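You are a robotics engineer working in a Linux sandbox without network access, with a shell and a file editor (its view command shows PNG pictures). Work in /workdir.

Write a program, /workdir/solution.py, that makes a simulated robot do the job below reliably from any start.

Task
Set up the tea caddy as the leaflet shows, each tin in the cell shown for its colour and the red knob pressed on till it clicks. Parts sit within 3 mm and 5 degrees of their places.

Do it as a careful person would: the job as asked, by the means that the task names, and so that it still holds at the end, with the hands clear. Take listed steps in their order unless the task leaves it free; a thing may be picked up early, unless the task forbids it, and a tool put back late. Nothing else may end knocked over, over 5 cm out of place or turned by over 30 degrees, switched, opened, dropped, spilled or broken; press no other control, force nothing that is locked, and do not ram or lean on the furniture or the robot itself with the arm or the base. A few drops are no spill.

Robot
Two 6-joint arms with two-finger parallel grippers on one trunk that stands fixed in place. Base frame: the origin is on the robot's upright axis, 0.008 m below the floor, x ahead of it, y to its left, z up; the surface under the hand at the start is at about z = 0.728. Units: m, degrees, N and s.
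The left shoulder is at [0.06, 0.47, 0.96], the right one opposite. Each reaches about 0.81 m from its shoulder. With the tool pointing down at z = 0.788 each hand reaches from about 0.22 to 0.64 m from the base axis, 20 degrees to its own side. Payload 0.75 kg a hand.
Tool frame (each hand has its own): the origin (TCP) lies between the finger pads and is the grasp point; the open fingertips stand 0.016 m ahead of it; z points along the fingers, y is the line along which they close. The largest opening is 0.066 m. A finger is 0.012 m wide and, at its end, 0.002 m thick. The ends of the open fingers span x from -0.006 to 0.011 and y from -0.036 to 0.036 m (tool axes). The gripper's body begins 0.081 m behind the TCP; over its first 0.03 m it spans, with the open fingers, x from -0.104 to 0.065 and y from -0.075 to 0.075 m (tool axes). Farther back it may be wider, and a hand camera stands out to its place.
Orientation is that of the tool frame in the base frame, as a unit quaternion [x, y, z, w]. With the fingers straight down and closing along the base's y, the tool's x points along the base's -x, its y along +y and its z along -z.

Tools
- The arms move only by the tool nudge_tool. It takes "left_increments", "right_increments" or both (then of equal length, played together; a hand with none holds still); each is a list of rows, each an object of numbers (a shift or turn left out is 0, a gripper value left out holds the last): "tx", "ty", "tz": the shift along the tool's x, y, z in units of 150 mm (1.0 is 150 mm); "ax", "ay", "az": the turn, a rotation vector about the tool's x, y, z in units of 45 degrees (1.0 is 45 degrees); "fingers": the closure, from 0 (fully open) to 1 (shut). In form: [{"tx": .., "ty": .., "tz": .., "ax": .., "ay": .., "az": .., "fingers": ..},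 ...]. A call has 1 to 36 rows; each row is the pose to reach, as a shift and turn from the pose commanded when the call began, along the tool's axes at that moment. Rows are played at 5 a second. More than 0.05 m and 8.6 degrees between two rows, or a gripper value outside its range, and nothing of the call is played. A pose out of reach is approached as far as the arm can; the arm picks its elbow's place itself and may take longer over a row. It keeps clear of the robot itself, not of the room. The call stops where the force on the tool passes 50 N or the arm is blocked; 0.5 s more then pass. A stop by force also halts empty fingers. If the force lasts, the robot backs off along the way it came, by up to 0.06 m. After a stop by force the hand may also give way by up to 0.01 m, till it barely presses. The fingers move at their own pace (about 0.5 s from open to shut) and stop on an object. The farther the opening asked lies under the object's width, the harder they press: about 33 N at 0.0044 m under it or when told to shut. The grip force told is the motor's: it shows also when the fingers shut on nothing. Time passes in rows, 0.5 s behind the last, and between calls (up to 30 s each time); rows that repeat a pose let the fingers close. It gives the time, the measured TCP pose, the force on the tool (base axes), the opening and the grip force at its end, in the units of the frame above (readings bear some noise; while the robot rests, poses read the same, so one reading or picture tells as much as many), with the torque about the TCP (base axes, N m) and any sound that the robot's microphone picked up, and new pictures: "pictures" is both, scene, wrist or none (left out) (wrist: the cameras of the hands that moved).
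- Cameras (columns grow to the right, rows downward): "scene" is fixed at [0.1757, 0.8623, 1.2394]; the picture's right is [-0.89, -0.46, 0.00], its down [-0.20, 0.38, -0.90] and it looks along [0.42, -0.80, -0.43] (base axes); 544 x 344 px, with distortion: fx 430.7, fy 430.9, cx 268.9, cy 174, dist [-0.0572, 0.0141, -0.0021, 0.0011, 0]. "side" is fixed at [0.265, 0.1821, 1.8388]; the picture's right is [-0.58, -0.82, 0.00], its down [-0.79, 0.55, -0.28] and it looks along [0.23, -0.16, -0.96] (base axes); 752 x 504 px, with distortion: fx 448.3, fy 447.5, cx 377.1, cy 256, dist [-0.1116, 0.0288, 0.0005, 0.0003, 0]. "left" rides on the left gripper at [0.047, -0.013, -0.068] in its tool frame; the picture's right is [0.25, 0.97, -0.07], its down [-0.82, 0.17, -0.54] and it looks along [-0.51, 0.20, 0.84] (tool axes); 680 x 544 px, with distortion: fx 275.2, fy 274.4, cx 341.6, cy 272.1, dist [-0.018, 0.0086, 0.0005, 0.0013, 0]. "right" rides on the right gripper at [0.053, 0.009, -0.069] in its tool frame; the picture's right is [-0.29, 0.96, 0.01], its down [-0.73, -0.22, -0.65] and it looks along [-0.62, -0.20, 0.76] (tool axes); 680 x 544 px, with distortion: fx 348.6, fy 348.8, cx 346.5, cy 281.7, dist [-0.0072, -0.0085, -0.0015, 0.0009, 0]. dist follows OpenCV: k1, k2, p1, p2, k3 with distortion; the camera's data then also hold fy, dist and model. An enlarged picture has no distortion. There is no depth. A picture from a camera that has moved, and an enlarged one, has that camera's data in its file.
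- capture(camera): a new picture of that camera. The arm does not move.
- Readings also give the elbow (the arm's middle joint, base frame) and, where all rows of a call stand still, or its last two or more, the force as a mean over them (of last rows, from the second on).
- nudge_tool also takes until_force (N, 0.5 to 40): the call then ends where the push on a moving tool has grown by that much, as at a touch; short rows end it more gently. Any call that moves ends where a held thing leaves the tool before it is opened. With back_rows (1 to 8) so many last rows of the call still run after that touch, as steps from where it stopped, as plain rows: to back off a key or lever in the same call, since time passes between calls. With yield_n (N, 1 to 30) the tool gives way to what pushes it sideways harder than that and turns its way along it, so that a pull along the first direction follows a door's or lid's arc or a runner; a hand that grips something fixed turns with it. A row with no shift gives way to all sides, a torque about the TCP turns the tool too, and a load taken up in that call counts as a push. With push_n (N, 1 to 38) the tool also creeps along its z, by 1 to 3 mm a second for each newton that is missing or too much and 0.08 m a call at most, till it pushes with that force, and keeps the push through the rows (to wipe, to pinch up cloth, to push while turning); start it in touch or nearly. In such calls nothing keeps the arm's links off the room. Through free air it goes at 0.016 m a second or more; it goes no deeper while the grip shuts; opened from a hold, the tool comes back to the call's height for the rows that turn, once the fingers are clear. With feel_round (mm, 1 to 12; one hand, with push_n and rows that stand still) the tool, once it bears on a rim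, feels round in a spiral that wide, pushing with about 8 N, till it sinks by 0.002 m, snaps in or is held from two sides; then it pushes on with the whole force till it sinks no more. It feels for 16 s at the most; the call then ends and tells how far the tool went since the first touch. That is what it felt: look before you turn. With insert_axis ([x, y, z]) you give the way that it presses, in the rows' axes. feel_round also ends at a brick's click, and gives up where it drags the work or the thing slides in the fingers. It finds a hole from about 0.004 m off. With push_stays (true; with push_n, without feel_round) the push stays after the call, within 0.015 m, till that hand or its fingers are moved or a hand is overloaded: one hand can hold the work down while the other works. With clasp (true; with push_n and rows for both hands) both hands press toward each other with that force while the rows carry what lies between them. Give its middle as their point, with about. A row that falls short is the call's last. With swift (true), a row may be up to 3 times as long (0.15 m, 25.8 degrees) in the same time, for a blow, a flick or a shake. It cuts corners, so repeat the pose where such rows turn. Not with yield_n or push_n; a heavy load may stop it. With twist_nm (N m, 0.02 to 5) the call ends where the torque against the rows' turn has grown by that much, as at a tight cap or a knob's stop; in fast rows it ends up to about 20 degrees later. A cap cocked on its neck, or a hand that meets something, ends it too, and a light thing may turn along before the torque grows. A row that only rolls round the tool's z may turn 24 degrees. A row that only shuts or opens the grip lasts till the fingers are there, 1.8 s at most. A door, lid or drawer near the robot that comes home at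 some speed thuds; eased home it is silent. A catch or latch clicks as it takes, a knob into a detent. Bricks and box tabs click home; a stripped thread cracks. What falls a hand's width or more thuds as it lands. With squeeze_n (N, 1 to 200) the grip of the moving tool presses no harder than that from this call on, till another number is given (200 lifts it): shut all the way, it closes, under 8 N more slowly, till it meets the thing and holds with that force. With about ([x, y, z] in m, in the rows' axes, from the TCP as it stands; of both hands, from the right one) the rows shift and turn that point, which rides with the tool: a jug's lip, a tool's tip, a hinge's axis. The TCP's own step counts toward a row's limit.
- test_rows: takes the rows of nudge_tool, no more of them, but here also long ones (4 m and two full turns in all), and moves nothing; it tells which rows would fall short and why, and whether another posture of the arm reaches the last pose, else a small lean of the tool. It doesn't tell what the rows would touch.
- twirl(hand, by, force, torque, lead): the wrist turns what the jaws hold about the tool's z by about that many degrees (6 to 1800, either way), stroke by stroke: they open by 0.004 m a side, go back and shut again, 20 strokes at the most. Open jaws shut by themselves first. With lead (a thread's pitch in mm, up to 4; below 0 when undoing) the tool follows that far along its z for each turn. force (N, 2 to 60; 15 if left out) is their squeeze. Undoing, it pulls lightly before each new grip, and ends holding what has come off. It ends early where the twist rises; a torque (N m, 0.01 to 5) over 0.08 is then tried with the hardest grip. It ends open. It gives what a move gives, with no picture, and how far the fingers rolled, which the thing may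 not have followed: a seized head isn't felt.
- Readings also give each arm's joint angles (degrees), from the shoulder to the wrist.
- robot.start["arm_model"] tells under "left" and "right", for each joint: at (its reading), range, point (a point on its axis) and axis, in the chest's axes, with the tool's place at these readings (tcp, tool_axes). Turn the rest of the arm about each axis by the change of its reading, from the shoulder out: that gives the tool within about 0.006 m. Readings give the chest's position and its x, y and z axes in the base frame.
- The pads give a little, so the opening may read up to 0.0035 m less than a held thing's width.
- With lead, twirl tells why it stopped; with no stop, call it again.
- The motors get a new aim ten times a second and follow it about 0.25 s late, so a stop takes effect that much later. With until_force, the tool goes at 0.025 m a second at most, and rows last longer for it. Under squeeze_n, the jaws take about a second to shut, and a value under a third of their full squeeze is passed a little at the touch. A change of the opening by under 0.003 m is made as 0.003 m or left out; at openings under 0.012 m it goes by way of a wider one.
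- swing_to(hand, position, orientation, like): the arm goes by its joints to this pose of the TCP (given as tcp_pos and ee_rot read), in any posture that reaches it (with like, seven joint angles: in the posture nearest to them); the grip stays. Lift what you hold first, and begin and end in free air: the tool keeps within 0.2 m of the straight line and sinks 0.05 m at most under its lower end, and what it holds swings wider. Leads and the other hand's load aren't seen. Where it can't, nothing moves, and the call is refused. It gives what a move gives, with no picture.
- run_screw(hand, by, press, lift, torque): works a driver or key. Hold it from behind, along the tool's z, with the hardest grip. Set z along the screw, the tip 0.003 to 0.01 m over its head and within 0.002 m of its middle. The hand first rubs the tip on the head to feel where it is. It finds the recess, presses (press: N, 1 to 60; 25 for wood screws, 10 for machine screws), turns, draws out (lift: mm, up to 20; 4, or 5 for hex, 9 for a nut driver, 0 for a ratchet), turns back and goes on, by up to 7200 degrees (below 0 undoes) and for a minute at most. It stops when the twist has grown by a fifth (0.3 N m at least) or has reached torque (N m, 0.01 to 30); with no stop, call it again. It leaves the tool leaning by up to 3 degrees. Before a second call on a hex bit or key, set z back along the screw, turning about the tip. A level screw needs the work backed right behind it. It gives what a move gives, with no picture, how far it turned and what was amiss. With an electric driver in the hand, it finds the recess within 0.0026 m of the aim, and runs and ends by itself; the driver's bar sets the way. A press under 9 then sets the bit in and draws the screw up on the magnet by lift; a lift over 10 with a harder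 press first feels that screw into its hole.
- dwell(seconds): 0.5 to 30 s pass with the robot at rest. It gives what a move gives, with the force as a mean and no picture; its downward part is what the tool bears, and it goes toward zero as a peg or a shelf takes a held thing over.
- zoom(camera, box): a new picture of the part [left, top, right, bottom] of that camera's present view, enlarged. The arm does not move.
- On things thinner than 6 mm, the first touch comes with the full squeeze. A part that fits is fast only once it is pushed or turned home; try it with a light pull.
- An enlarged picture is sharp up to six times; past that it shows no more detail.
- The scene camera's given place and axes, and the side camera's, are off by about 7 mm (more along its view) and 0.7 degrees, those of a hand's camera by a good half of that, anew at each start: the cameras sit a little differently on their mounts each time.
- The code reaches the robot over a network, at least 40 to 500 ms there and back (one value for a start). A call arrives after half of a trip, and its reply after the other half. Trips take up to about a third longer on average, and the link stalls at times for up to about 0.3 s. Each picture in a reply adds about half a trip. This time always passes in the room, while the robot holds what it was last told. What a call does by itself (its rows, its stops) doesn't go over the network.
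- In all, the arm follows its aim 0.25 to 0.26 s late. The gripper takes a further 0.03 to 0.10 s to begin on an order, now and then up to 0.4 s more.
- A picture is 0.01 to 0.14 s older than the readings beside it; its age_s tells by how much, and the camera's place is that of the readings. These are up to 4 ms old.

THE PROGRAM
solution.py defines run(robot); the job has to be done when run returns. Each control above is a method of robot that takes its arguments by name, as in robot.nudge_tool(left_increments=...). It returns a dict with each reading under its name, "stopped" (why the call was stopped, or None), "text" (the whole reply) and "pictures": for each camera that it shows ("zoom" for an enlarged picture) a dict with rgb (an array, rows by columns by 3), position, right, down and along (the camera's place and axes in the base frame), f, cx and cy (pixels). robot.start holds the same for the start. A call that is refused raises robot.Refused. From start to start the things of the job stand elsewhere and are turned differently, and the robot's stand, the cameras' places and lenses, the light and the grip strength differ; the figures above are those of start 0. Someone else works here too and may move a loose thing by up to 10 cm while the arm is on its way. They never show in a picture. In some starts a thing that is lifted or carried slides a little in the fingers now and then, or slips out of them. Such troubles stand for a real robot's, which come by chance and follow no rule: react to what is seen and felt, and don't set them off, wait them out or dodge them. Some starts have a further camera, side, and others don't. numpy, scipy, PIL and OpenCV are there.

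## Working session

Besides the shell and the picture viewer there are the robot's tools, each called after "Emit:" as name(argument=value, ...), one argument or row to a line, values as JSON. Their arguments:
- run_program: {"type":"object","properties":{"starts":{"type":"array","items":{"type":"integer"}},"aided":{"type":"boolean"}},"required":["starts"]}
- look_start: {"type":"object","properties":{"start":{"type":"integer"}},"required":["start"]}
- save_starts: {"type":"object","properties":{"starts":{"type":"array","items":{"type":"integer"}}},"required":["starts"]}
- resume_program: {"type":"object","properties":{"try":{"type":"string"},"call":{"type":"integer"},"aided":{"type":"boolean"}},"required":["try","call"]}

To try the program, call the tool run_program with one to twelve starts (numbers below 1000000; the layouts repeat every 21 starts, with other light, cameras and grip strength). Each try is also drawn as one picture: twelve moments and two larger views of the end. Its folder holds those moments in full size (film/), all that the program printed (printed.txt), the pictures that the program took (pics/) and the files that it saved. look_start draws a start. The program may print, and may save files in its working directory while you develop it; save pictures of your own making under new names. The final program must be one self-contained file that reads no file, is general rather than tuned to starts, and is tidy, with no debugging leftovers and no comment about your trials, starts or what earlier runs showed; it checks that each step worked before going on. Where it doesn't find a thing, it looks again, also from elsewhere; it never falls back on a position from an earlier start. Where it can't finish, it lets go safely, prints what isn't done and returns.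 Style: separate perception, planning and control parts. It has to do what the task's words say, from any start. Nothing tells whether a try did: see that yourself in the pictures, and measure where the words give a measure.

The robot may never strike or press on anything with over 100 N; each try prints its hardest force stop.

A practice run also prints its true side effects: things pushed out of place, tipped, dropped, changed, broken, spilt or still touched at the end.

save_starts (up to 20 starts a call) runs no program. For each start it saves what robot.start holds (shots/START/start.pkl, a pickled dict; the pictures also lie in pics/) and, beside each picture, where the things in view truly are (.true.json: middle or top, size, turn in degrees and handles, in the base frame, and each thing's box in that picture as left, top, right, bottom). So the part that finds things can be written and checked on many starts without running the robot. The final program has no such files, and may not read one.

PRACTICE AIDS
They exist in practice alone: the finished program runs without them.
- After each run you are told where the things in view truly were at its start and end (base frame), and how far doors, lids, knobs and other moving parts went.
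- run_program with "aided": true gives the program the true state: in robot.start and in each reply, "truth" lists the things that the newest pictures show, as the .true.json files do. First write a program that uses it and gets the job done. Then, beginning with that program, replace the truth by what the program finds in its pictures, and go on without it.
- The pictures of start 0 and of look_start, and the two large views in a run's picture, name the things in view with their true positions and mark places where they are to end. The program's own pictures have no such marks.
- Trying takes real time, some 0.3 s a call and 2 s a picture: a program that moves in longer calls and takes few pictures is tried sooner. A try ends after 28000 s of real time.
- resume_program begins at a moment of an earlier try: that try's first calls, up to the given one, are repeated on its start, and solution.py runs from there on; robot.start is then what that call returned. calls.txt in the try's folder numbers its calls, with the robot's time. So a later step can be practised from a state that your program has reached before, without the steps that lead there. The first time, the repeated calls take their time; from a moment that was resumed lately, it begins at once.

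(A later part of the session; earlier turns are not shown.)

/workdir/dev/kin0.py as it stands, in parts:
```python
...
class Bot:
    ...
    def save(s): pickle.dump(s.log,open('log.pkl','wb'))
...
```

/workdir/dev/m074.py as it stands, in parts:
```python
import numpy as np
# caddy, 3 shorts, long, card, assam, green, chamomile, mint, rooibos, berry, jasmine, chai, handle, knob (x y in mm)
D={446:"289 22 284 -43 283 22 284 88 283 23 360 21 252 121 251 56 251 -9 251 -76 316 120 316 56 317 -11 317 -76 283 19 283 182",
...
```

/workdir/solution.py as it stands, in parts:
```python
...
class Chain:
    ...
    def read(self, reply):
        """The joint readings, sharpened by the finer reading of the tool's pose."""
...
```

Emit:
run_program(
  starts=[455,456,457,458,459,460,462,464,465,467,473,482],
)

```text
start 455: the program ran to its end; ended at 1472 s after 955 calls; force stops 0; side effects: none; picture: runs/077_start455/film.png
truly, at the start (base frame, m): tea caddy middle [0.588, -0.034, 0.805], turned -101.0 degrees; short divider middle [0.4, 0.203, 0.759], turned -64.0 degrees; short divider middle [0.432, 0.226, 0.759], turned -64.0 degrees; short divider middle [0.466, 0.243, 0.759], turned -64.0 degrees; long divider middle [0.501, 0.26, 0.759], turned -64.0 degrees; tea menu card middle [0.535, 0.276, 0.793], turned -64.0 degrees; assam tea tin middle [0.385, -0.289, 0.771], turned -103.0 degrees; green tea tin middle [0.627, -0.341, 0.771], turned -106.0 degrees; chamomile tea tin middle [0.354, -0.346, 0.771], turned -105.0 degrees; mint tea tin middle [0.621, -0.273, 0.771], turned -126.0 degrees; rooibos tea tin middle [0.648, -0.453, 0.771], turned -114.0 degrees; berry tea tin middle [0.499, -0.358, 0.771], turned -79.0 degrees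; jasmine tea tin middle [0.53, -0.294, 0.771], turned -102.0 degrees; chai tea tin middle [0.56, -0.453, 0.771], turned -107.0 degrees; caddy handle middle [0.412, -0.065, 0.753], turned 172.0 degrees; handle knob middle [0.528, -0.212, 0.74], turned -84.0 degrees
truly, at the end (base frame, m): tea caddy middle [0.281, 0.026, 0.805], turned -91.0 degrees; short divider middle [0.275, -0.036, 0.759], turned 179.0 degrees; short divider middle [0.276, 0.027, 0.759], turned -1.0 degrees; short divider middle [0.276, 0.089, 0.759], turned -1.0 degrees; long divider middle [0.275, 0.027, 0.759], turned 89.0 degrees; tea menu card middle [0.348, 0.026, 0.814], turned -91.0 degrees; assam tea tin middle [0.245, 0.121, 0.778], turned -72.0 degrees; green tea tin middle [0.245, 0.059, 0.778], turned -106.0 degrees; chamomile tea tin middle [0.245, -0.005, 0.778], turned -90.0 degrees; mint tea tin middle [0.243, -0.068, 0.778], turned 173.0 degrees; rooibos tea tin middle [0.308, 0.119, 0.778], turned -69.0 degrees; berry tea tin middle [0.308, 0.057, 0.778], turned 117.0 degrees; jasmine tea tin middle [0.307, -0.004, 0.778], turned 92.0 degrees; chai tea tin middle [0.305, -0.067, 0.778], turned 163.0 degrees; caddy handle middle [0.275, 0.023, 0.859], turned 179.0 degrees; handle knob middle [0.276, 0.179, 0.859], turned -1.0 degrees
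The caddy is set up, and the knob has clicked.

start 456: the program ran to its end; ended at 1191 s after 841 calls; force stops 0; side effects: none; picture: runs/077_start456/film.png
truly, at the start (base frame, m): tea caddy middle [0.566, -0.054, 0.797], turned -88.0 degrees; short divider middle [0.376, 0.236, 0.746], turned -71.0 degrees; short divider middle [0.416, 0.25, 0.746], turned -71.0 degrees; short divider middle [0.456, 0.264, 0.746], turned -71.0 degrees; long divider middle [0.496, 0.278, 0.746], turned -71.0 degrees; tea menu card middle [0.536, 0.291, 0.783], turned -71.0 degrees; assam tea tin middle [0.27, -0.369, 0.759], turned -112.0 degrees; green tea tin middle [0.352, -0.31, 0.759], turned -117.0 degrees; chamomile tea tin middle [0.48, -0.374, 0.759], turned -105.0 degrees; mint tea tin middle [0.709, -0.309, 0.759], turned -138.0 degrees; rooibos tea tin middle [0.519, -0.26, 0.759], turned -72.0 degrees; berry tea tin middle [0.675, -0.421, 0.759], turned -79.0 degrees; jasmine tea tin middle [0.597, -0.311, 0.759], turned -127.0 degrees; chai tea tin middle [0.582, -0.511, 0.759], turned -102.0 degrees; caddy handle middle [0.425, -0.041, 0.739], turned 170.0 degrees; handle knob middle [0.357, -0.233, 0.725], turned -119.0 degrees
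truly, at the end (base frame, m): tea caddy middle [0.284, 0.021, 0.797], turned -89.0 degrees; short divider middle [0.279, -0.049, 0.746], turned -179.0 degrees; short divider middle [0.278, 0.02, 0.746], turned 1.0 degrees; short divider middle [0.277, 0.089, 0.746], turned 1.0 degrees; long divider middle [0.278, 0.02, 0.746], turned 91.0 degrees; tea menu card middle [0.358, 0.022, 0.807], turned -89.0 degrees; assam tea tin middle [0.243, 0.123, 0.768], turned 51.0 degrees; green tea tin middle [0.244, 0.053, 0.768], turned 118.0 degrees; chamomile tea tin middle [0.244, -0.015, 0.768], turned -75.0 degrees; mint tea tin middle [0.245, -0.082, 0.768], turned 118.0 degrees; rooibos tea tin middle [0.31, 0.123, 0.768], turned 64.0 degrees; berry tea tin middle [0.313, 0.056, 0.768], turned -50.0 degrees; jasmine tea tin middle [0.313, -0.013, 0.768], turned -111.0 degrees; chai tea tin middle [0.313, -0.083, 0.768], turned 167.0 degrees; caddy handle middle [0.277, 0.017, 0.856], turned -179.0 degrees; handle knob middle [0.275, 0.188, 0.856], turned -179.0 degrees
Trouble: stopped in row 6 (right hand): the held thing left the tool; the commanded pose is now the measured one.
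Trouble: the knob isn't where it was expected.
The caddy is set up, and the knob has clicked.

start 457: the program ran to its end; ended at 1381 s after 899 calls; force stops 0; side effects: none; picture: runs/077_start457/film.png
truly, at the start (base frame, m): tea caddy middle [0.584, -0.062, 0.791], turned -90.0 degrees; short divider middle [0.463, 0.266, 0.745], turned -64.0 degrees; short divider middle [0.497, 0.283, 0.745], turned -64.0 degrees; short divider middle [0.531, 0.299, 0.745], turned -64.0 degrees; long divider middle [0.565, 0.316, 0.745], turned -64.0 degrees; tea menu card middle [0.599, 0.332, 0.779], turned -64.0 degrees; assam tea tin middle [0.646, -0.398, 0.757], turned -117.0 degrees; green tea tin middle [0.582, -0.486, 0.757], turned -105.0 degrees; chamomile tea tin middle [0.587, -0.285, 0.757], turned -49.0 degrees; mint tea tin middle [0.49, -0.381, 0.757], turned -105.0 degrees; rooibos tea tin middle [0.709, -0.152, 0.757], turned -83.0 degrees; berry tea tin middle [0.412, -0.367, 0.757], turned -34.0 degrees; jasmine tea tin middle [0.33, -0.331, 0.757], turned -134.0 degrees; chai tea tin middle [0.387, -0.436, 0.757], turned -53.0 degrees; caddy handle middle [0.439, -0.052, 0.739], turned 1.0 degrees; handle knob middle [0.445, -0.286, 0.727], turned -79.0 degrees
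truly, at the end (base frame, m): tea caddy middle [0.292, 0.022, 0.791], turned -90.0 degrees; short divider middle [0.287, -0.04, 0.745], turned 180.0 degrees; short divider middle [0.287, 0.022, 0.745], turned 0.0 degrees; short divider middle [0.287, 0.083, 0.745], turned 180.0 degrees; long divider middle [0.287, 0.021, 0.745], turned 90.0 degrees; tea menu card middle [0.358, 0.023, 0.799], turned -90.0 degrees; assam tea tin middle [0.257, 0.114, 0.764], turned -59.0 degrees; green tea tin middle [0.258, 0.052, 0.764], turned -61.0 degrees; chamomile tea tin middle [0.257, -0.009, 0.764], turned -19.0 degrees; mint tea tin middle [0.255, -0.07, 0.764], turned -166.0 degrees; rooibos tea tin middle [0.318, 0.112, 0.764], turned -67.0 degrees; berry tea tin middle [0.318, 0.053, 0.764], turned 161.0 degrees; jasmine tea tin middle [0.317, -0.009, 0.764], turned 45.0 degrees; chai tea tin middle [0.317, -0.07, 0.764], turned -152.0 degrees; caddy handle middle [0.286, 0.019, 0.843], turned 0.0 degrees; handle knob middle [0.287, 0.172, 0.843], turned 0.0 degrees
Trouble: the caddy isn't where it was expected.
The caddy is set up, and the knob has clicked.

start 458: the program ran to its end; ended at 1080 s after 747 calls; force stops 0; side effects: none; picture: runs/077_start458/film.png
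truly, at the start (base frame, m): tea caddy middle [0.582, -0.119, 0.805], turned -118.0 degrees; short divider middle [0.437, 0.273, 0.757], turned -95.0 degrees; short divider middle [0.476, 0.27, 0.757], turned -95.0 degrees; short divider middle [0.515, 0.267, 0.757], turned -95.0 degrees; long divider middle [0.554, 0.264, 0.757], turned -95.0 degrees; tea menu card middle [0.594, 0.261, 0.792], turned -95.0 degrees; assam tea tin middle [0.595, -0.309, 0.77], turned -99.0 degrees; green tea tin middle [0.712, -0.264, 0.77], turned -77.0 degrees; chamomile tea tin middle [0.615, -0.503, 0.77], turned -54.0 degrees; mint tea tin middle [0.337, -0.354, 0.77], turned -122.0 degrees; rooibos tea tin middle [0.374, -0.521, 0.77], turned -76.0 degrees; berry tea tin middle [0.48, -0.386, 0.77], turned -64.0 degrees; jasmine tea tin middle [0.671, -0.424, 0.77], turned -81.0 degrees; chai tea tin middle [0.565, -0.394, 0.77], turned -105.0 degrees; caddy handle middle [0.422, 0.0, 0.745], turned 153.0 degrees; handle knob middle [0.306, -0.22, 0.738], turned -117.0 degrees
truly, at the end (base frame, m): tea caddy middle [0.294, 0.041, 0.805], turned -89.0 degrees; short divider middle [0.289, -0.023, 0.757], turned 0.0 degrees; short divider middle [0.289, 0.041, 0.757], turned 1.0 degrees; short divider middle [0.288, 0.105, 0.757], turned 0.0 degrees; long divider middle [0.289, 0.04, 0.757], turned -89.0 degrees; tea menu card middle [0.361, 0.041, 0.814], turned -90.0 degrees; assam tea tin middle [0.256, 0.136, 0.778], turned -54.0 degrees; green tea tin middle [0.257, 0.073, 0.778], turned -17.0 degrees; chamomile tea tin middle [0.257, 0.009, 0.778], turned -8.0 degrees; mint tea tin middle [0.257, -0.057, 0.778], turned 164.0 degrees; rooibos tea tin middle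 [0.319, 0.137, 0.778], turned -108.0 degrees; berry tea tin middle [0.321, 0.074, 0.778], turned -78.0 degrees; jasmine tea tin middle [0.321, 0.008, 0.778], turned -51.0 degrees; chai tea tin middle [0.321, -0.056, 0.778], turned -59.0 degrees; caddy handle middle [0.288, 0.037, 0.86], turned -179.0 degrees; handle knob middle [0.286, 0.198, 0.86], turned -179.0 degrees
The caddy is set up, and the knob has clicked.

start 459: the program ran to its end; ended at 1409 s after 971 calls; force stops 0; side effects: none; picture: runs/077_start459/film.png
truly, at the start (base frame, m): tea caddy middle [0.575, 0.031, 0.793], turned -91.0 degrees; short divider middle [0.505, 0.352, 0.744], turned -85.0 degrees; short divider middle [0.544, 0.356, 0.744], turned -85.0 degrees; short divider middle [0.584, 0.359, 0.744], turned -85.0 degrees; long divider middle [0.624, 0.357, 0.744], turned -86.0 degrees; tea menu card middle [0.664, 0.365, 0.78], turned -85.0 degrees; assam tea tin middle [0.682, -0.363, 0.757], turned -132.0 degrees; green tea tin middle [0.437, -0.389, 0.757], turned -142.0 degrees; chamomile tea tin middle [0.709, -0.188, 0.757], turned -34.0 degrees; mint tea tin middle [0.634, -0.217, 0.757], turned -97.0 degrees; rooibos tea tin middle [0.51, -0.365, 0.757], turned -86.0 degrees; berry tea tin middle [0.496, -0.253, 0.757], turned -66.0 degrees; jasmine tea tin middle [0.335, -0.244, 0.757], turned -120.0 degrees; chai tea tin middle [0.611, -0.333, 0.757], turned -72.0 degrees; caddy handle middle [0.424, 0.015, 0.738], turned -173.0 degrees; handle knob middle [0.306, -0.024, 0.725], turned -73.0 degrees
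truly, at the end (base frame, m): tea caddy middle [0.286, 0.003, 0.793], turned -89.0 degrees; short divider middle [0.281, -0.062, 0.744], turned -180.0 degrees; short divider middle [0.28, 0.003, 0.744], turned 0.0 degrees; short divider middle [0.279, 0.068, 0.744], turned -180.0 degrees; long divider middle [0.28, 0.003, 0.744], turned -90.0 degrees; tea menu card middle [0.354, 0.005, 0.802], turned -89.0 degrees; assam tea tin middle [0.247, 0.1, 0.765], turned -86.0 degrees; green tea tin middle [0.248, 0.035, 0.765], turned -116.0 degrees; chamomile tea tin middle [0.247, -0.029, 0.765], turned -109.0 degrees; mint tea tin middle [0.249, -0.094, 0.765], turned 173.0 degrees; rooibos tea tin middle [0.311, 0.101, 0.765], turned -145.0 degrees; berry tea tin middle [0.313, 0.035, 0.765], turned -68.0 degrees; jasmine tea tin middle [0.312, -0.029, 0.765], turned -104.0 degrees; chai tea tin middle [0.313, -0.093, 0.765], turned -162.0 degrees; caddy handle middle [0.28, 0.0, 0.848], turned -179.0 degrees; handle knob middle [0.278, 0.162, 0.848], turned -179.0 degrees
The caddy is set up, and the knob has clicked.

start 460: the program ran to its end; ended at 1100 s after 814 calls; force stops 0; side effects: none; picture: runs/077_start460/film.png
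truly, at the start (base frame, m): tea caddy middle [0.572, -0.029, 0.796], turned -95.0 degrees; short divider middle [0.417, 0.302, 0.75], turned -114.0 degrees; short divider middle [0.455, 0.298, 0.75], turned -114.0 degrees; short divider middle [0.49, 0.283, 0.75], turned -114.0 degrees; long divider middle [0.524, 0.268, 0.75], turned -114.0 degrees; tea menu card middle [0.558, 0.253, 0.783], turned -114.0 degrees; assam tea tin middle [0.744, -0.302, 0.762], turned -92.0 degrees; green tea tin middle [0.572, -0.458, 0.762], turned -139.0 degrees; chamomile tea tin middle [0.643, -0.437, 0.762], turned -32.0 degrees; mint tea tin middle [0.398, -0.338, 0.762], turned -95.0 degrees; rooibos tea tin middle [0.687, -0.161, 0.762], turned -73.0 degrees; berry tea tin middle [0.62, -0.247, 0.762], turned -38.0 degrees; jasmine tea tin middle [0.297, -0.3, 0.762], turned -113.0 degrees; chai tea tin middle [0.532, -0.336, 0.762], turned -114.0 degrees; caddy handle middle [0.415, -0.019, 0.744], turned -172.0 degrees; handle knob middle [0.466, -0.291, 0.732], turned -81.0 degrees
truly, at the end (base frame, m): tea caddy middle [0.279, 0.021, 0.796], turned -90.0 degrees; short divider middle [0.273, -0.04, 0.75], turned -180.0 degrees; short divider middle [0.273, 0.021, 0.75], turned -180.0 degrees; short divider middle [0.273, 0.082, 0.75], turned -180.0 degrees; long divider middle [0.273, 0.021, 0.75], turned -90.0 degrees; tea menu card middle [0.344, 0.021, 0.804], turned -90.0 degrees; assam tea tin middle [0.243, 0.112, 0.769], turned -33.0 degrees; green tea tin middle [0.243, 0.052, 0.769], turned -95.0 degrees; chamomile tea tin middle [0.244, -0.009, 0.769], turned 12.0 degrees; mint tea tin middle [0.244, -0.072, 0.769], turned -156.0 degrees; rooibos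 tea tin middle [0.303, 0.113, 0.769], turned -71.0 degrees; berry tea tin middle [0.305, 0.051, 0.769], turned -24.0 degrees; jasmine tea tin middle [0.304, -0.009, 0.769], turned 64.0 degrees; chai tea tin middle [0.304, -0.071, 0.769], turned -84.0 degrees; caddy handle middle [0.272, 0.018, 0.848], turned -180.0 degrees; handle knob middle [0.272, 0.17, 0.848], turned -180.0 degrees
Trouble: the white tin isn't where it was expected.
Trouble: stopped in row 7 (left hand): the held thing left the tool; the commanded pose is now the measured one.
The caddy is set up, and the knob has clicked.

start 462: the program ran to its end; ended at 1076 s after 761 calls; force stops 0; side effects: none; picture: runs/077_start462/film.png
truly, at the start (base frame, m): tea caddy middle [0.593, -0.031, 0.812], turned -86.0 degrees; short divider middle [0.392, 0.352, 0.76], turned -93.0 degrees; short divider middle [0.435, 0.35, 0.76], turned -93.0 degrees; short divider middle [0.477, 0.348, 0.76], turned -93.0 degrees; long divider middle [0.52, 0.346, 0.76], turned -93.0 degrees; tea menu card middle [0.562, 0.344, 0.798], turned -93.0 degrees; assam tea tin middle [0.436, -0.408, 0.774], turned -80.0 degrees; green tea tin middle [0.694, -0.243, 0.774], turned -101.0 degrees; chamomile tea tin middle [0.569, -0.23, 0.774], turned -109.0 degrees; mint tea tin middle [0.544, -0.38, 0.774], turned -92.0 degrees; rooibos tea tin middle [0.514, -0.31, 0.774], turned -72.0 degrees; berry tea tin middle [0.353, -0.251, 0.774], turned -64.0 degrees; jasmine tea tin middle [0.63, -0.431, 0.774], turned -91.0 degrees; chai tea tin middle [0.68, -0.339, 0.774], turned -92.0 degrees; caddy handle middle [0.407, 0.02, 0.754], turned 167.0 degrees; handle knob middle [0.484, -0.215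, 0.739], turned -127.0 degrees
truly, at the end (base frame, m): tea caddy middle [0.281, 0.043, 0.812], turned -90.0 degrees; short divider middle [0.274, -0.026, 0.76], turned 180.0 degrees; short divider middle [0.274, 0.043, 0.76], turned 0.0 degrees; short divider middle [0.275, 0.112, 0.76], turned 180.0 degrees; long divider middle [0.275, 0.043, 0.76], turned -90.0 degrees; tea menu card middle [0.357, 0.043, 0.821], turned -90.0 degrees; assam tea tin middle [0.24, 0.147, 0.782], turned 130.0 degrees; green tea tin middle [0.24, 0.078, 0.782], turned -116.0 degrees; chamomile tea tin middle [0.24, 0.008, 0.782], turned -94.0 degrees; mint tea tin middle [0.239, -0.06, 0.782], turned -152.0 degrees; rooibos tea tin middle [0.309, 0.146, 0.782], turned -12.0 degrees; berry tea tin middle [0.308, 0.078, 0.782], turned 116.0 degrees; jasmine tea tin middle [0.309, 0.008, 0.782], turned -61.0 degrees; chai tea tin middle [0.309, -0.06, 0.782], turned 132.0 degrees; caddy handle middle [0.274, 0.039, 0.871], turned 180.0 degrees; handle knob middle [0.274, 0.212, 0.871], turned 0.0 degrees
The caddy is set up, and the knob has clicked.

start 464: the program ran to its end; ended at 1497 s after 888 calls; force stops 0; side effects: none; picture: runs/077_start464/film.png
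truly, at the start (base frame, m): tea caddy middle [0.6, 0.033, 0.803], turned -107.0 degrees; short divider middle [0.471, 0.421, 0.753], turned -105.0 degrees; short divider middle [0.511, 0.411, 0.753], turned -105.0 degrees; short divider middle [0.55, 0.4, 0.753], turned -105.0 degrees; long divider middle [0.589, 0.389, 0.753], turned -105.0 degrees; tea menu card middle [0.628, 0.378, 0.789], turned -105.0 degrees; assam tea tin middle [0.53, -0.171, 0.766], turned -107.0 degrees; green tea tin middle [0.571, -0.383, 0.766], turned -109.0 degrees; chamomile tea tin middle [0.439, -0.347, 0.766], turned -49.0 degrees; mint tea tin middle [0.726, -0.233, 0.766], turned -131.0 degrees; rooibos tea tin middle [0.747, -0.349, 0.766], turned -117.0 degrees; berry tea tin middle [0.631, -0.163, 0.766], turned -63.0 degrees; jasmine tea tin middle [0.437, -0.26, 0.766], turned -119.0 degrees; chai tea tin middle [0.557, -0.261, 0.766], turned -82.0 degrees; caddy handle middle [0.446, 0.045, 0.747], turned 176.0 degrees; handle knob middle [0.414, -0.19, 0.733], turned -103.0 degrees
truly, at the end (base frame, m): tea caddy middle [0.296, 0.021, 0.802], turned -90.0 degrees; short divider middle [0.29, -0.045, 0.753], turned 0.0 degrees; short divider middle [0.29, 0.021, 0.753], turned 180.0 degrees; short divider middle [0.29, 0.088, 0.753], turned 0.0 degrees; long divider middle [0.29, 0.021, 0.753], turned -90.0 degrees; tea menu card middle [0.367, 0.02, 0.812], turned -90.0 degrees; assam tea tin middle [0.257, 0.12, 0.774], turned -77.0 degrees; green tea tin middle [0.258, 0.054, 0.774], turned -63.0 degrees; chamomile tea tin middle [0.257, -0.012, 0.774], turned -19.0 degrees; mint tea tin middle [0.256, -0.077, 0.774], turned 124.0 degrees; rooibos tea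 tin middle [0.324, 0.12, 0.774], turned -72.0 degrees; berry tea tin middle [0.323, 0.053, 0.774], turned -63.0 degrees; jasmine tea tin middle [0.323, -0.012, 0.774], turned -119.0 degrees; chai tea tin middle [0.323, -0.077, 0.774], turned 157.0 degrees; caddy handle middle [0.289, 0.018, 0.859], turned 180.0 degrees; handle knob middle [0.29, 0.183, 0.859], turned 180.0 degrees
Trouble: stopped in row 7 (right hand): the held thing left the tool; the commanded pose is now the measured one.
Trouble: stopped in row 7 (right hand): the held thing left the tool; the commanded pose is now the measured one.
The caddy is set up, and the knob has clicked.

start 465: the program ran to its end; ended at 1168 s after 823 calls; force stops 0; side effects: none; picture: runs/077_start465/film.png
truly, at the start (base frame, m): tea caddy middle [0.598, 0.059, 0.79], turned -105.0 degrees; short divider middle [0.495, 0.379, 0.745], turned -82.0 degrees; short divider middle [0.533, 0.378, 0.745], turned -82.0 degrees; short divider middle [0.568, 0.4, 0.745], turned -82.0 degrees; long divider middle [0.607, 0.388, 0.745], turned -82.0 degrees; tea menu card middle [0.644, 0.393, 0.778], turned -82.0 degrees; assam tea tin middle [0.612, -0.118, 0.757], turned -117.0 degrees; green tea tin middle [0.391, -0.284, 0.757], turned -118.0 degrees; chamomile tea tin middle [0.484, -0.338, 0.757], turned -111.0 degrees; mint tea tin middle [0.523, -0.252, 0.757], turned -150.0 degrees; rooibos tea tin middle [0.471, -0.094, 0.757], turned -99.0 degrees; berry tea tin middle [0.613, -0.269, 0.757], turned -126.0 degrees; jasmine tea tin middle [0.637, -0.378, 0.757], turned -136.0 degrees; chai tea tin middle [0.344, -0.161, 0.757], turned -119.0 degrees; caddy handle middle [0.463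, 0.111, 0.739], turned -7.0 degrees; handle knob middle [0.434, -0.161, 0.727], turned -106.0 degrees
truly, at the end (base frame, m): tea caddy middle [0.299, 0.022, 0.79], turned -90.0 degrees; short divider middle [0.294, -0.039, 0.745], turned -180.0 degrees; short divider middle [0.294, 0.021, 0.745], turned 0.0 degrees; short divider middle [0.294, 0.082, 0.745], turned -180.0 degrees; long divider middle [0.294, 0.022, 0.745], turned -90.0 degrees; tea menu card middle [0.367, 0.021, 0.799], turned -90.0 degrees; assam tea tin middle [0.263, 0.114, 0.764], turned -87.0 degrees; green tea tin middle [0.263, 0.052, 0.764], turned -103.0 degrees; chamomile tea tin middle [0.265, -0.009, 0.764], turned -79.0 degrees; mint tea tin middle [0.264, -0.07, 0.764], turned 135.0 degrees; rooibos tea tin middle [0.324, 0.114, 0.764], turned -114.0 degrees; berry tea tin middle [0.325, 0.052, 0.764], turned -112.0 degrees; jasmine tea tin middle [0.325, -0.008, 0.764], turned -121.0 degrees; chai tea tin middle [0.324, -0.069, 0.764], turned 107.0 degrees; caddy handle middle [0.293, 0.018, 0.842], turned 0.0 degrees; handle knob middle [0.293, 0.171, 0.842], turned 0.0 degrees
Trouble: the black tin isn't where it was expected.
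The caddy is set up, and the knob has clicked.

start 467: the program ran to its end; ended at 1289 s after 864 calls; force stops 0; side effects: none; picture: runs/077_start467/film.png
truly, at the start (base frame, m): tea caddy middle [0.595, 0.037, 0.805], turned -85.0 degrees; short divider middle [0.477, 0.41, 0.756], turned -97.0 degrees; short divider middle [0.516, 0.405, 0.756], turned -97.0 degrees; short divider middle [0.556, 0.395, 0.756], turned -96.0 degrees; long divider middle [0.596, 0.392, 0.756], turned -98.0 degrees; tea menu card middle [0.636, 0.39, 0.792], turned -97.0 degrees; assam tea tin middle [0.576, -0.336, 0.768], turned -106.0 degrees; green tea tin middle [0.69, -0.16, 0.768], turned -83.0 degrees; chamomile tea tin middle [0.703, -0.347, 0.768], turned -98.0 degrees; mint tea tin middle [0.605, -0.151, 0.768], turned -124.0 degrees; rooibos tea tin middle [0.52, -0.19, 0.768], turned -90.0 degrees; berry tea tin middle [0.47, -0.251, 0.768], turned -32.0 degrees; jasmine tea tin middle [0.385, -0.266, 0.768], turned -161.0 degrees; chai tea tin middle [0.542, -0.263, 0.768], turned -109.0 degrees; caddy handle middle [0.432, 0.097, 0.75], turned -2.0 degrees; handle knob middle [0.397, -0.116, 0.736], turned -109.0 degrees
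truly, at the end (base frame, m): tea caddy middle [0.288, 0.025, 0.805], turned -89.0 degrees; short divider middle [0.283, -0.041, 0.756], turned -179.0 degrees; short divider middle [0.282, 0.025, 0.756], turned 1.0 degrees; short divider middle [0.282, 0.09, 0.756], turned 1.0 degrees; long divider middle [0.282, 0.024, 0.756], turned 91.0 degrees; tea menu card middle [0.357, 0.025, 0.814], turned -89.0 degrees; assam tea tin middle [0.249, 0.122, 0.777], turned -61.0 degrees; green tea tin middle [0.25, 0.057, 0.777], turned -38.0 degrees; chamomile tea tin middle [0.251, -0.007, 0.777], turned -158.0 degrees; mint tea tin middle [0.252, -0.074, 0.777], turned 147.0 degrees; rooibos tea tin middle [0.314, 0.123, 0.777], turned 1.0 degrees; berry tea tin middle [0.315, 0.058, 0.777], turned -31.0 degrees; jasmine tea tin middle [0.315, -0.008, 0.777], turned -160.0 degrees; chai tea tin middle [0.316, -0.072, 0.777], turned 132.0 degrees; caddy handle middle [0.282, 0.021, 0.86], turned -179.0 degrees; handle knob middle [0.28, 0.185, 0.86], turned 1.0 degrees
Trouble: stopped in row 6 (right hand): the held thing left the tool; the commanded pose is now the measured one.
The caddy is set up, and the knob has clicked.

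start 473: the program ran to its end; ended at 1580 s after 980 calls; force stops 0; side effects: none; picture: runs/077_start473/film.png
truly, at the start (base frame, m): tea caddy middle [0.617, 0.07, 0.802], turned -84.0 degrees; short divider middle [0.451, 0.394, 0.751], turned -63.0 degrees; short divider middle [0.489, 0.413, 0.751], turned -63.0 degrees; short divider middle [0.526, 0.432, 0.751], turned -63.0 degrees; long divider middle [0.564, 0.452, 0.751], turned -63.0 degrees; tea menu card middle [0.601, 0.471, 0.788], turned -63.0 degrees; assam tea tin middle [0.447, -0.298, 0.764], turned -131.0 degrees; green tea tin middle [0.653, -0.339, 0.764], turned -111.0 degrees; chamomile tea tin middle [0.753, -0.227, 0.764], turned -58.0 degrees; mint tea tin middle [0.379, -0.19, 0.764], turned -98.0 degrees; rooibos tea tin middle [0.584, -0.221, 0.764], turned -52.0 degrees; berry tea tin middle [0.693, -0.133, 0.764], turned -88.0 degrees; jasmine tea tin middle [0.662, -0.246, 0.764], turned -100.0 degrees; chai tea tin middle [0.544, -0.128, 0.764], turned -79.0 degrees; caddy handle middle [0.43, 0.053, 0.744], turned -159.0 degrees; handle knob middle [0.464, -0.196, 0.73], turned -116.0 degrees
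truly, at the end (base frame, m): tea caddy middle [0.28, -0.006, 0.802], turned -91.0 degrees; short divider middle [0.273, -0.075, 0.751], turned 179.0 degrees; short divider middle [0.274, -0.006, 0.751], turned -1.0 degrees; short divider middle [0.274, 0.063, 0.751], turned 179.0 degrees; long divider middle [0.273, -0.006, 0.751], turned -90.0 degrees; tea menu card middle [0.354, -0.006, 0.812], turned -91.0 degrees; assam tea tin middle [0.24, 0.098, 0.772], turned 37.0 degrees; green tea tin middle [0.24, 0.03, 0.772], turned -96.0 degrees; chamomile tea tin middle [0.239, -0.039, 0.772], turned -15.0 degrees; mint tea tin middle [0.239, -0.108, 0.772], turned 137.0 degrees; rooibos tea tin middle [0.309, 0.097, 0.772], turned 68.0 degrees; berry tea tin middle [0.308, 0.028, 0.772], turned -88.0 degrees; jasmine tea tin middle [0.309, -0.04, 0.772], turned -70.0 degrees; chai tea tin middle [0.308, -0.109, 0.772], turned 162.0 degrees; caddy handle middle [0.273, -0.01, 0.861], turned 179.0 degrees; handle knob middle [0.275, 0.163, 0.861], turned -1.0 degrees
Trouble: stopped in row 5 (right hand): the held thing left the tool; the commanded pose is now the measured one.
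Trouble: stopped in row 7 (right hand): the held thing left the tool; the commanded pose is now the measured one.
The caddy is set up, and the knob has clicked.

start 482: the program ran to its end; ended at 1776 s after 963 calls; force stops 0; side effects: none; picture: runs/077_start482/film.png
truly, at the start (base frame, m): tea caddy middle [0.616, 0.052, 0.8], turned -84.0 degrees; short divider middle [0.398, 0.317, 0.754], turned -80.0 degrees; short divider middle [0.433, 0.335, 0.754], turned -80.0 degrees; short divider middle [0.471, 0.341, 0.754], turned -80.0 degrees; long divider middle [0.508, 0.348, 0.754], turned -80.0 degrees; tea menu card middle [0.545, 0.354, 0.788], turned -80.0 degrees; assam tea tin middle [0.548, -0.279, 0.766], turned -106.0 degrees; green tea tin middle [0.691, -0.268, 0.766], turned -131.0 degrees; chamomile tea tin middle [0.535, -0.206, 0.766], turned -28.0 degrees; mint tea tin middle [0.374, -0.205, 0.766], turned -103.0 degrees; rooibos tea tin middle [0.721, -0.212, 0.766], turned -67.0 degrees; berry tea tin middle [0.598, -0.341, 0.766], turned -80.0 degrees; jasmine tea tin middle [0.404, -0.305, 0.766], turned -80.0 degrees; chai tea tin middle [0.732, -0.313, 0.766], turned -89.0 degrees; caddy handle middle [0.432, 0.048, 0.748], turned -170.0 degrees; handle knob middle [0.438, -0.226, 0.735], turned -67.0 degrees
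truly, at the end (base frame, m): tea caddy middle [0.286, 0.024, 0.8], turned -89.0 degrees; short divider middle [0.281, -0.038, 0.754], turned -180.0 degrees; short divider middle [0.28, 0.024, 0.754], turned 1.0 degrees; short divider middle [0.28, 0.086, 0.754], turned -179.0 degrees; long divider middle [0.281, 0.024, 0.754], turned -90.0 degrees; tea menu card middle [0.352, 0.025, 0.809], turned -89.0 degrees; assam tea tin middle [0.25, 0.117, 0.773], turned -75.0 degrees; green tea tin middle [0.249, 0.056, 0.773], turned -72.0 degrees; chamomile tea tin middle [0.25, -0.007, 0.773], turned -12.0 degrees; mint tea tin middle [0.25, -0.071, 0.773], turned 168.0 degrees; rooibos tea tin middle [0.311, 0.118, 0.773], turned -110.0 degrees; berry tea tin middle [0.311, 0.055, 0.773], turned -49.0 degrees; jasmine tea tin middle [0.313, -0.007, 0.773], turned -75.0 degrees; chai tea tin middle [0.313, -0.068, 0.773], turned -78.0 degrees; caddy handle middle [0.28, 0.02, 0.853], turned -180.0 degrees; handle knob middle [0.279, 0.175, 0.853], turned -180.0 degrees
Trouble: stopped in row 10 (left hand): the held thing left the tool; the commanded pose is now the measured one.
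The caddy is set up, and the knob has clicked.
```

```bash
cd /workdir && python3 - <<'E'
s=open('dev/m074.py').read()
D='''D={455:"281 26 275 -36 276 27 276 89 275 27 348 26 245 121 245 59 245 -5 243 -68 308 119 308 57 307 -4 305 -67 275 23 276 179",
456:"284 21 279 -49 278 20 277 89 278 20 358 22 243 123 244 53 244 -15 245 -82 310 123 313 56 313 -13 313 -83 277 17 275 188",
457:"292 22 287 -40 287 22 287 83 287 21 358 23 257 114 258 52 257 -9 255 -70 318 112 318 53 317 -9 317 -70 286 19 287 172",
458:"294 41 289 -23 289 41 288 105 289 40 361 41 256 136 257 73 257 9 257 -57 319 137 321 74 321 8 321 -56 288 37 286 198",
459:"286 3 281 -62 280 3 279 68 280 3 354 5 247 100 248 35 247 -29 249 -94 311 101 313 35 312 -29 313 -93 280 0 278 162",
460:"279 21 273 -40 273 21 273 82 273 21 344 21 243 112 243 52 244 -9 244 -72 303 113 305 51 304 -9 304 -71 272 18 272 170",
462:"281 43 274 -26 274 43 275 112 275 43 357 43 240 147 240 78 240 8 239 -60 309 146 308 78 309 8 309 -60 274 39 274 212",
464:"296 21 290 -45 290 21 290 88 290 21 367 20 257 120 258 54 257 -12 256 -77 324 120 323 53 323 -12 323 -77 289 18 290 183",
465:"299 22 294 -39 294 21 294 82 294 22 367 21 263 114 263 52 265 -9 264 -70 324 114 325 52 325 -8 324 -69 293 18 293 171",
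467:"288 25 283 -41 282 25 282 90 282 24 357 25 249 122 250 57 251 -7 252 -74 314 123 315 58 315 -8 316 -72 282 21 280 185",
473:"280 -6 273 -75 274 -6 274 63 273 -6 354 -6 240 98 240 30 239 -39 239 -108 309 97 308 28 309 -40 308 -109 273 -10 275 163",
482:"286 24 281 -38 280 24 280 86 281 24 352 25 250 117 249 56 250 -7 250 -71 311 118 311 55 313 -7 313 -68 280 20 279 175"}
'''
open('dev/m077.py','w').write('import numpy as np\n'+D+s[s.index('for k,s'):])
from PIL import Image, ImageDraw
import glob
fs=sorted(glob.glob('runs/077_start*/film.png'))
W=Image.new('RGB',(4*480,3*300))
for i,f in enumerate(fs):
    im=Image.open(f).convert('RGB').crop((960,400,1280,600)).resize((480,300),Image.LANCZOS)
    ImageDraw.Draw(im).text((5,285),f.split('/')[1],fill=(255,255,0))
    W.paste(im,((i%4)*480,(i//4)*300))
W.save('v/e077.png')
E
python3 dev/m077.py; cmp solution.py bak/solution_077.py && echo "solution.py is the tested file"; cat runs/077_*/printed.txt | cut -c1-200 | sed 's/row [0-9]*//' | sort | uniq -c
```

```text
455 scale 0.962 tins [0.3 1.  1.2 1.4 1.4 1.3 0.8 1.1] card [-0.6 -0.3] handle y -3.8 knob -0.2
456 scale 1.062 tins [1.  1.4 0.  2.  1.4 1.4 1.  1. ] card [-0.6  0.8] handle y -3.0 knob -1.5
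457 scale 0.946 tins [0.5 1.7 0.8 1.2 1.7 0.8 0.7 1. ] card [-0.9  1.7] handle y -2.5 knob -0.7
458 scale 0.985 tins [0.6 0.9 0.7 1.7 0.6 1.1 1.2 1.5] card [-2.6 -0.7] handle y -3.7 knob 1.0
459 scale 1.000 tins [0.7 0.9 1.3 0.9 0.4 1.3 0.9 1.3] card [-2.   1.1] handle y -3.0 knob -0.5
460 scale 0.938 tins [0.8 0.8 1.5 1.9 0.5 1.7 0.6 0.6] card [-0.3 -0.2] handle y -3.0 knob -0.5
462 scale 1.062 tins [0.5 0.4 0.6 0.9 0.5 1.2 0.4 0.6] card [1.8 0.1] handle y -4.0 knob 0.5
464 scale 1.023 tins [1.1 1.3 0.3 1.5 1.1 1.5 0.2 1.6] card [-0.8 -1.1] handle y -3.3 knob -1.2
465 scale 0.931 tins [1.9 0.8 1.2 0.7 1.7 0.8 1.  0.5] card [ 2.3 -0.7] handle y -3.5 knob 1.8
467 scale 1.008 tins [0.7 0.8 2.  1.5 0.1 0.5 0.4 1.4] card [-1.8 -0.3] handle y -3.5 knob 0.3
473 scale 1.062 tins [0.2 1.3 1.2 1.5 0.1 0.4 1.6 1.3] card [-0.2  0.8] handle y -4.0 knob 0.5
482 scale 0.954 tins [1.2 1.3 0.4 1.8 0.8 0.4 1.3 1.1] card [-1.   0.5] handle y -4.0 knob 0.0
solution.py is the tested file
     12 The caddy is set up, and the knob has clicked.
      2 Trouble: stopped in  (left hand): the held thing left the tool; the commanded pose is now the measured one.
      6 Trouble: stopped in  (right hand): the held thing left the tool; the commanded pose is now the measured one.
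      1 Trouble: the black tin isn't where it was expected.
      1 Trouble: the caddy isn't where it was expected.
      1 Trouble: the knob isn't where it was expected.
      1 Trouble: the white tin isn't where it was expected.
```

View /workdir/v/e077.png

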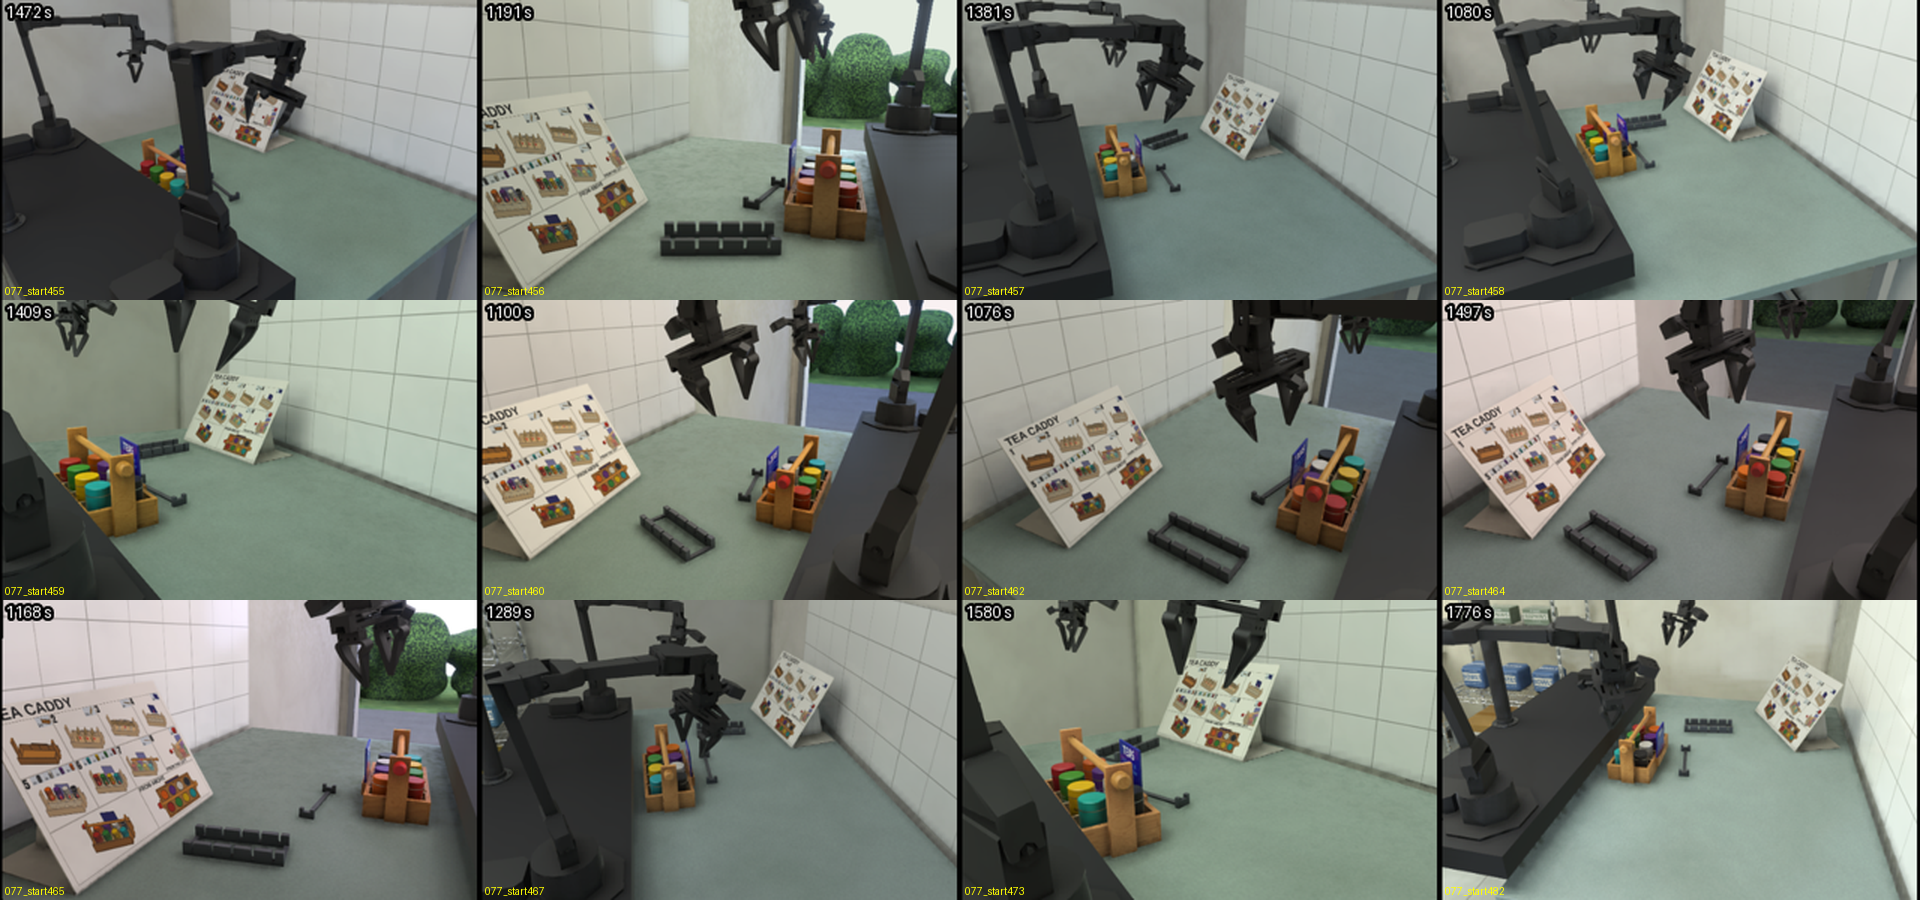

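View /workdir/runs/077_start482/film.png

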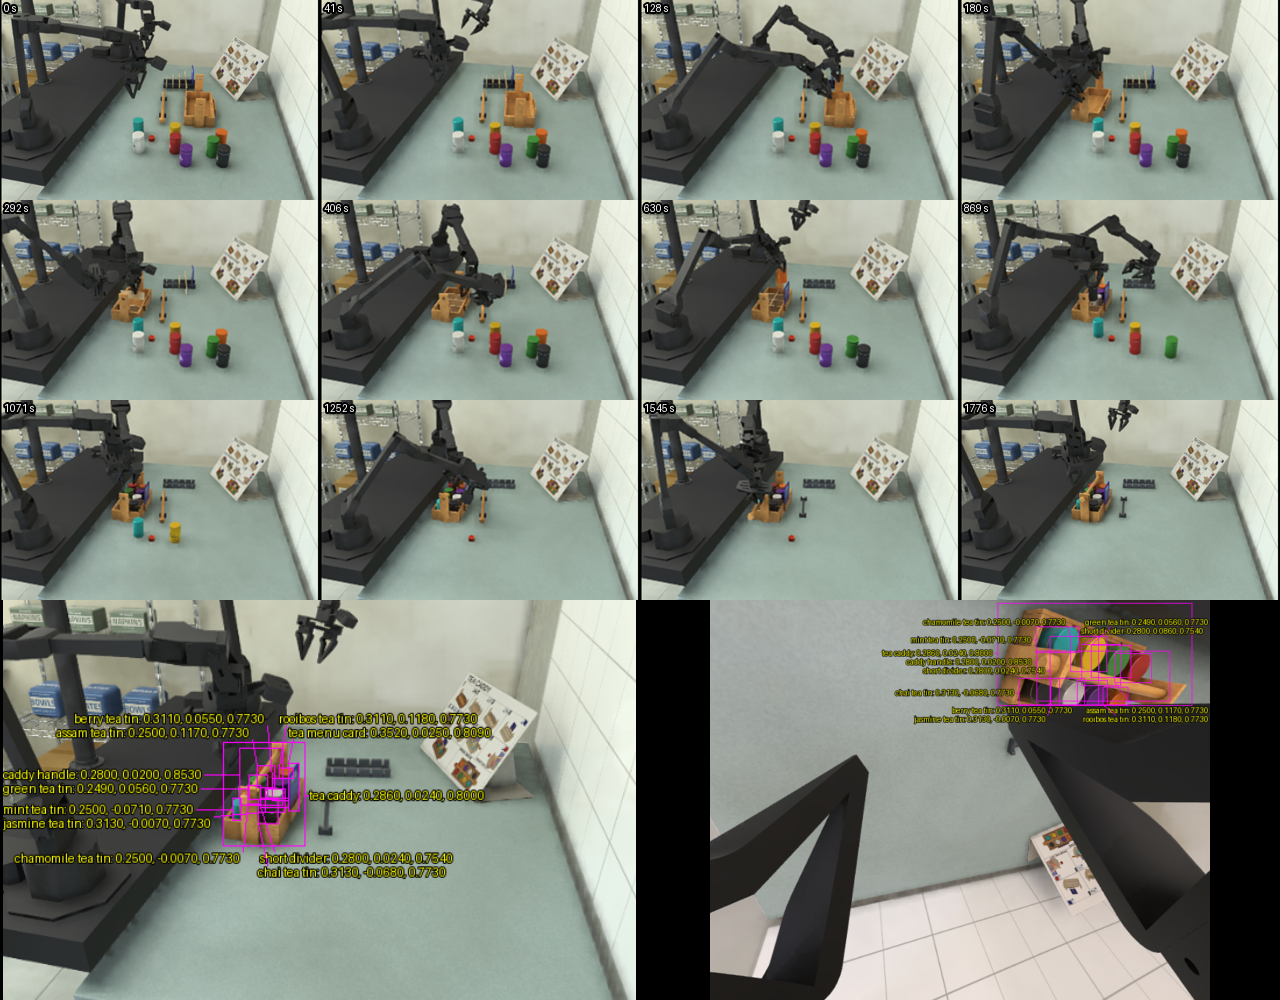

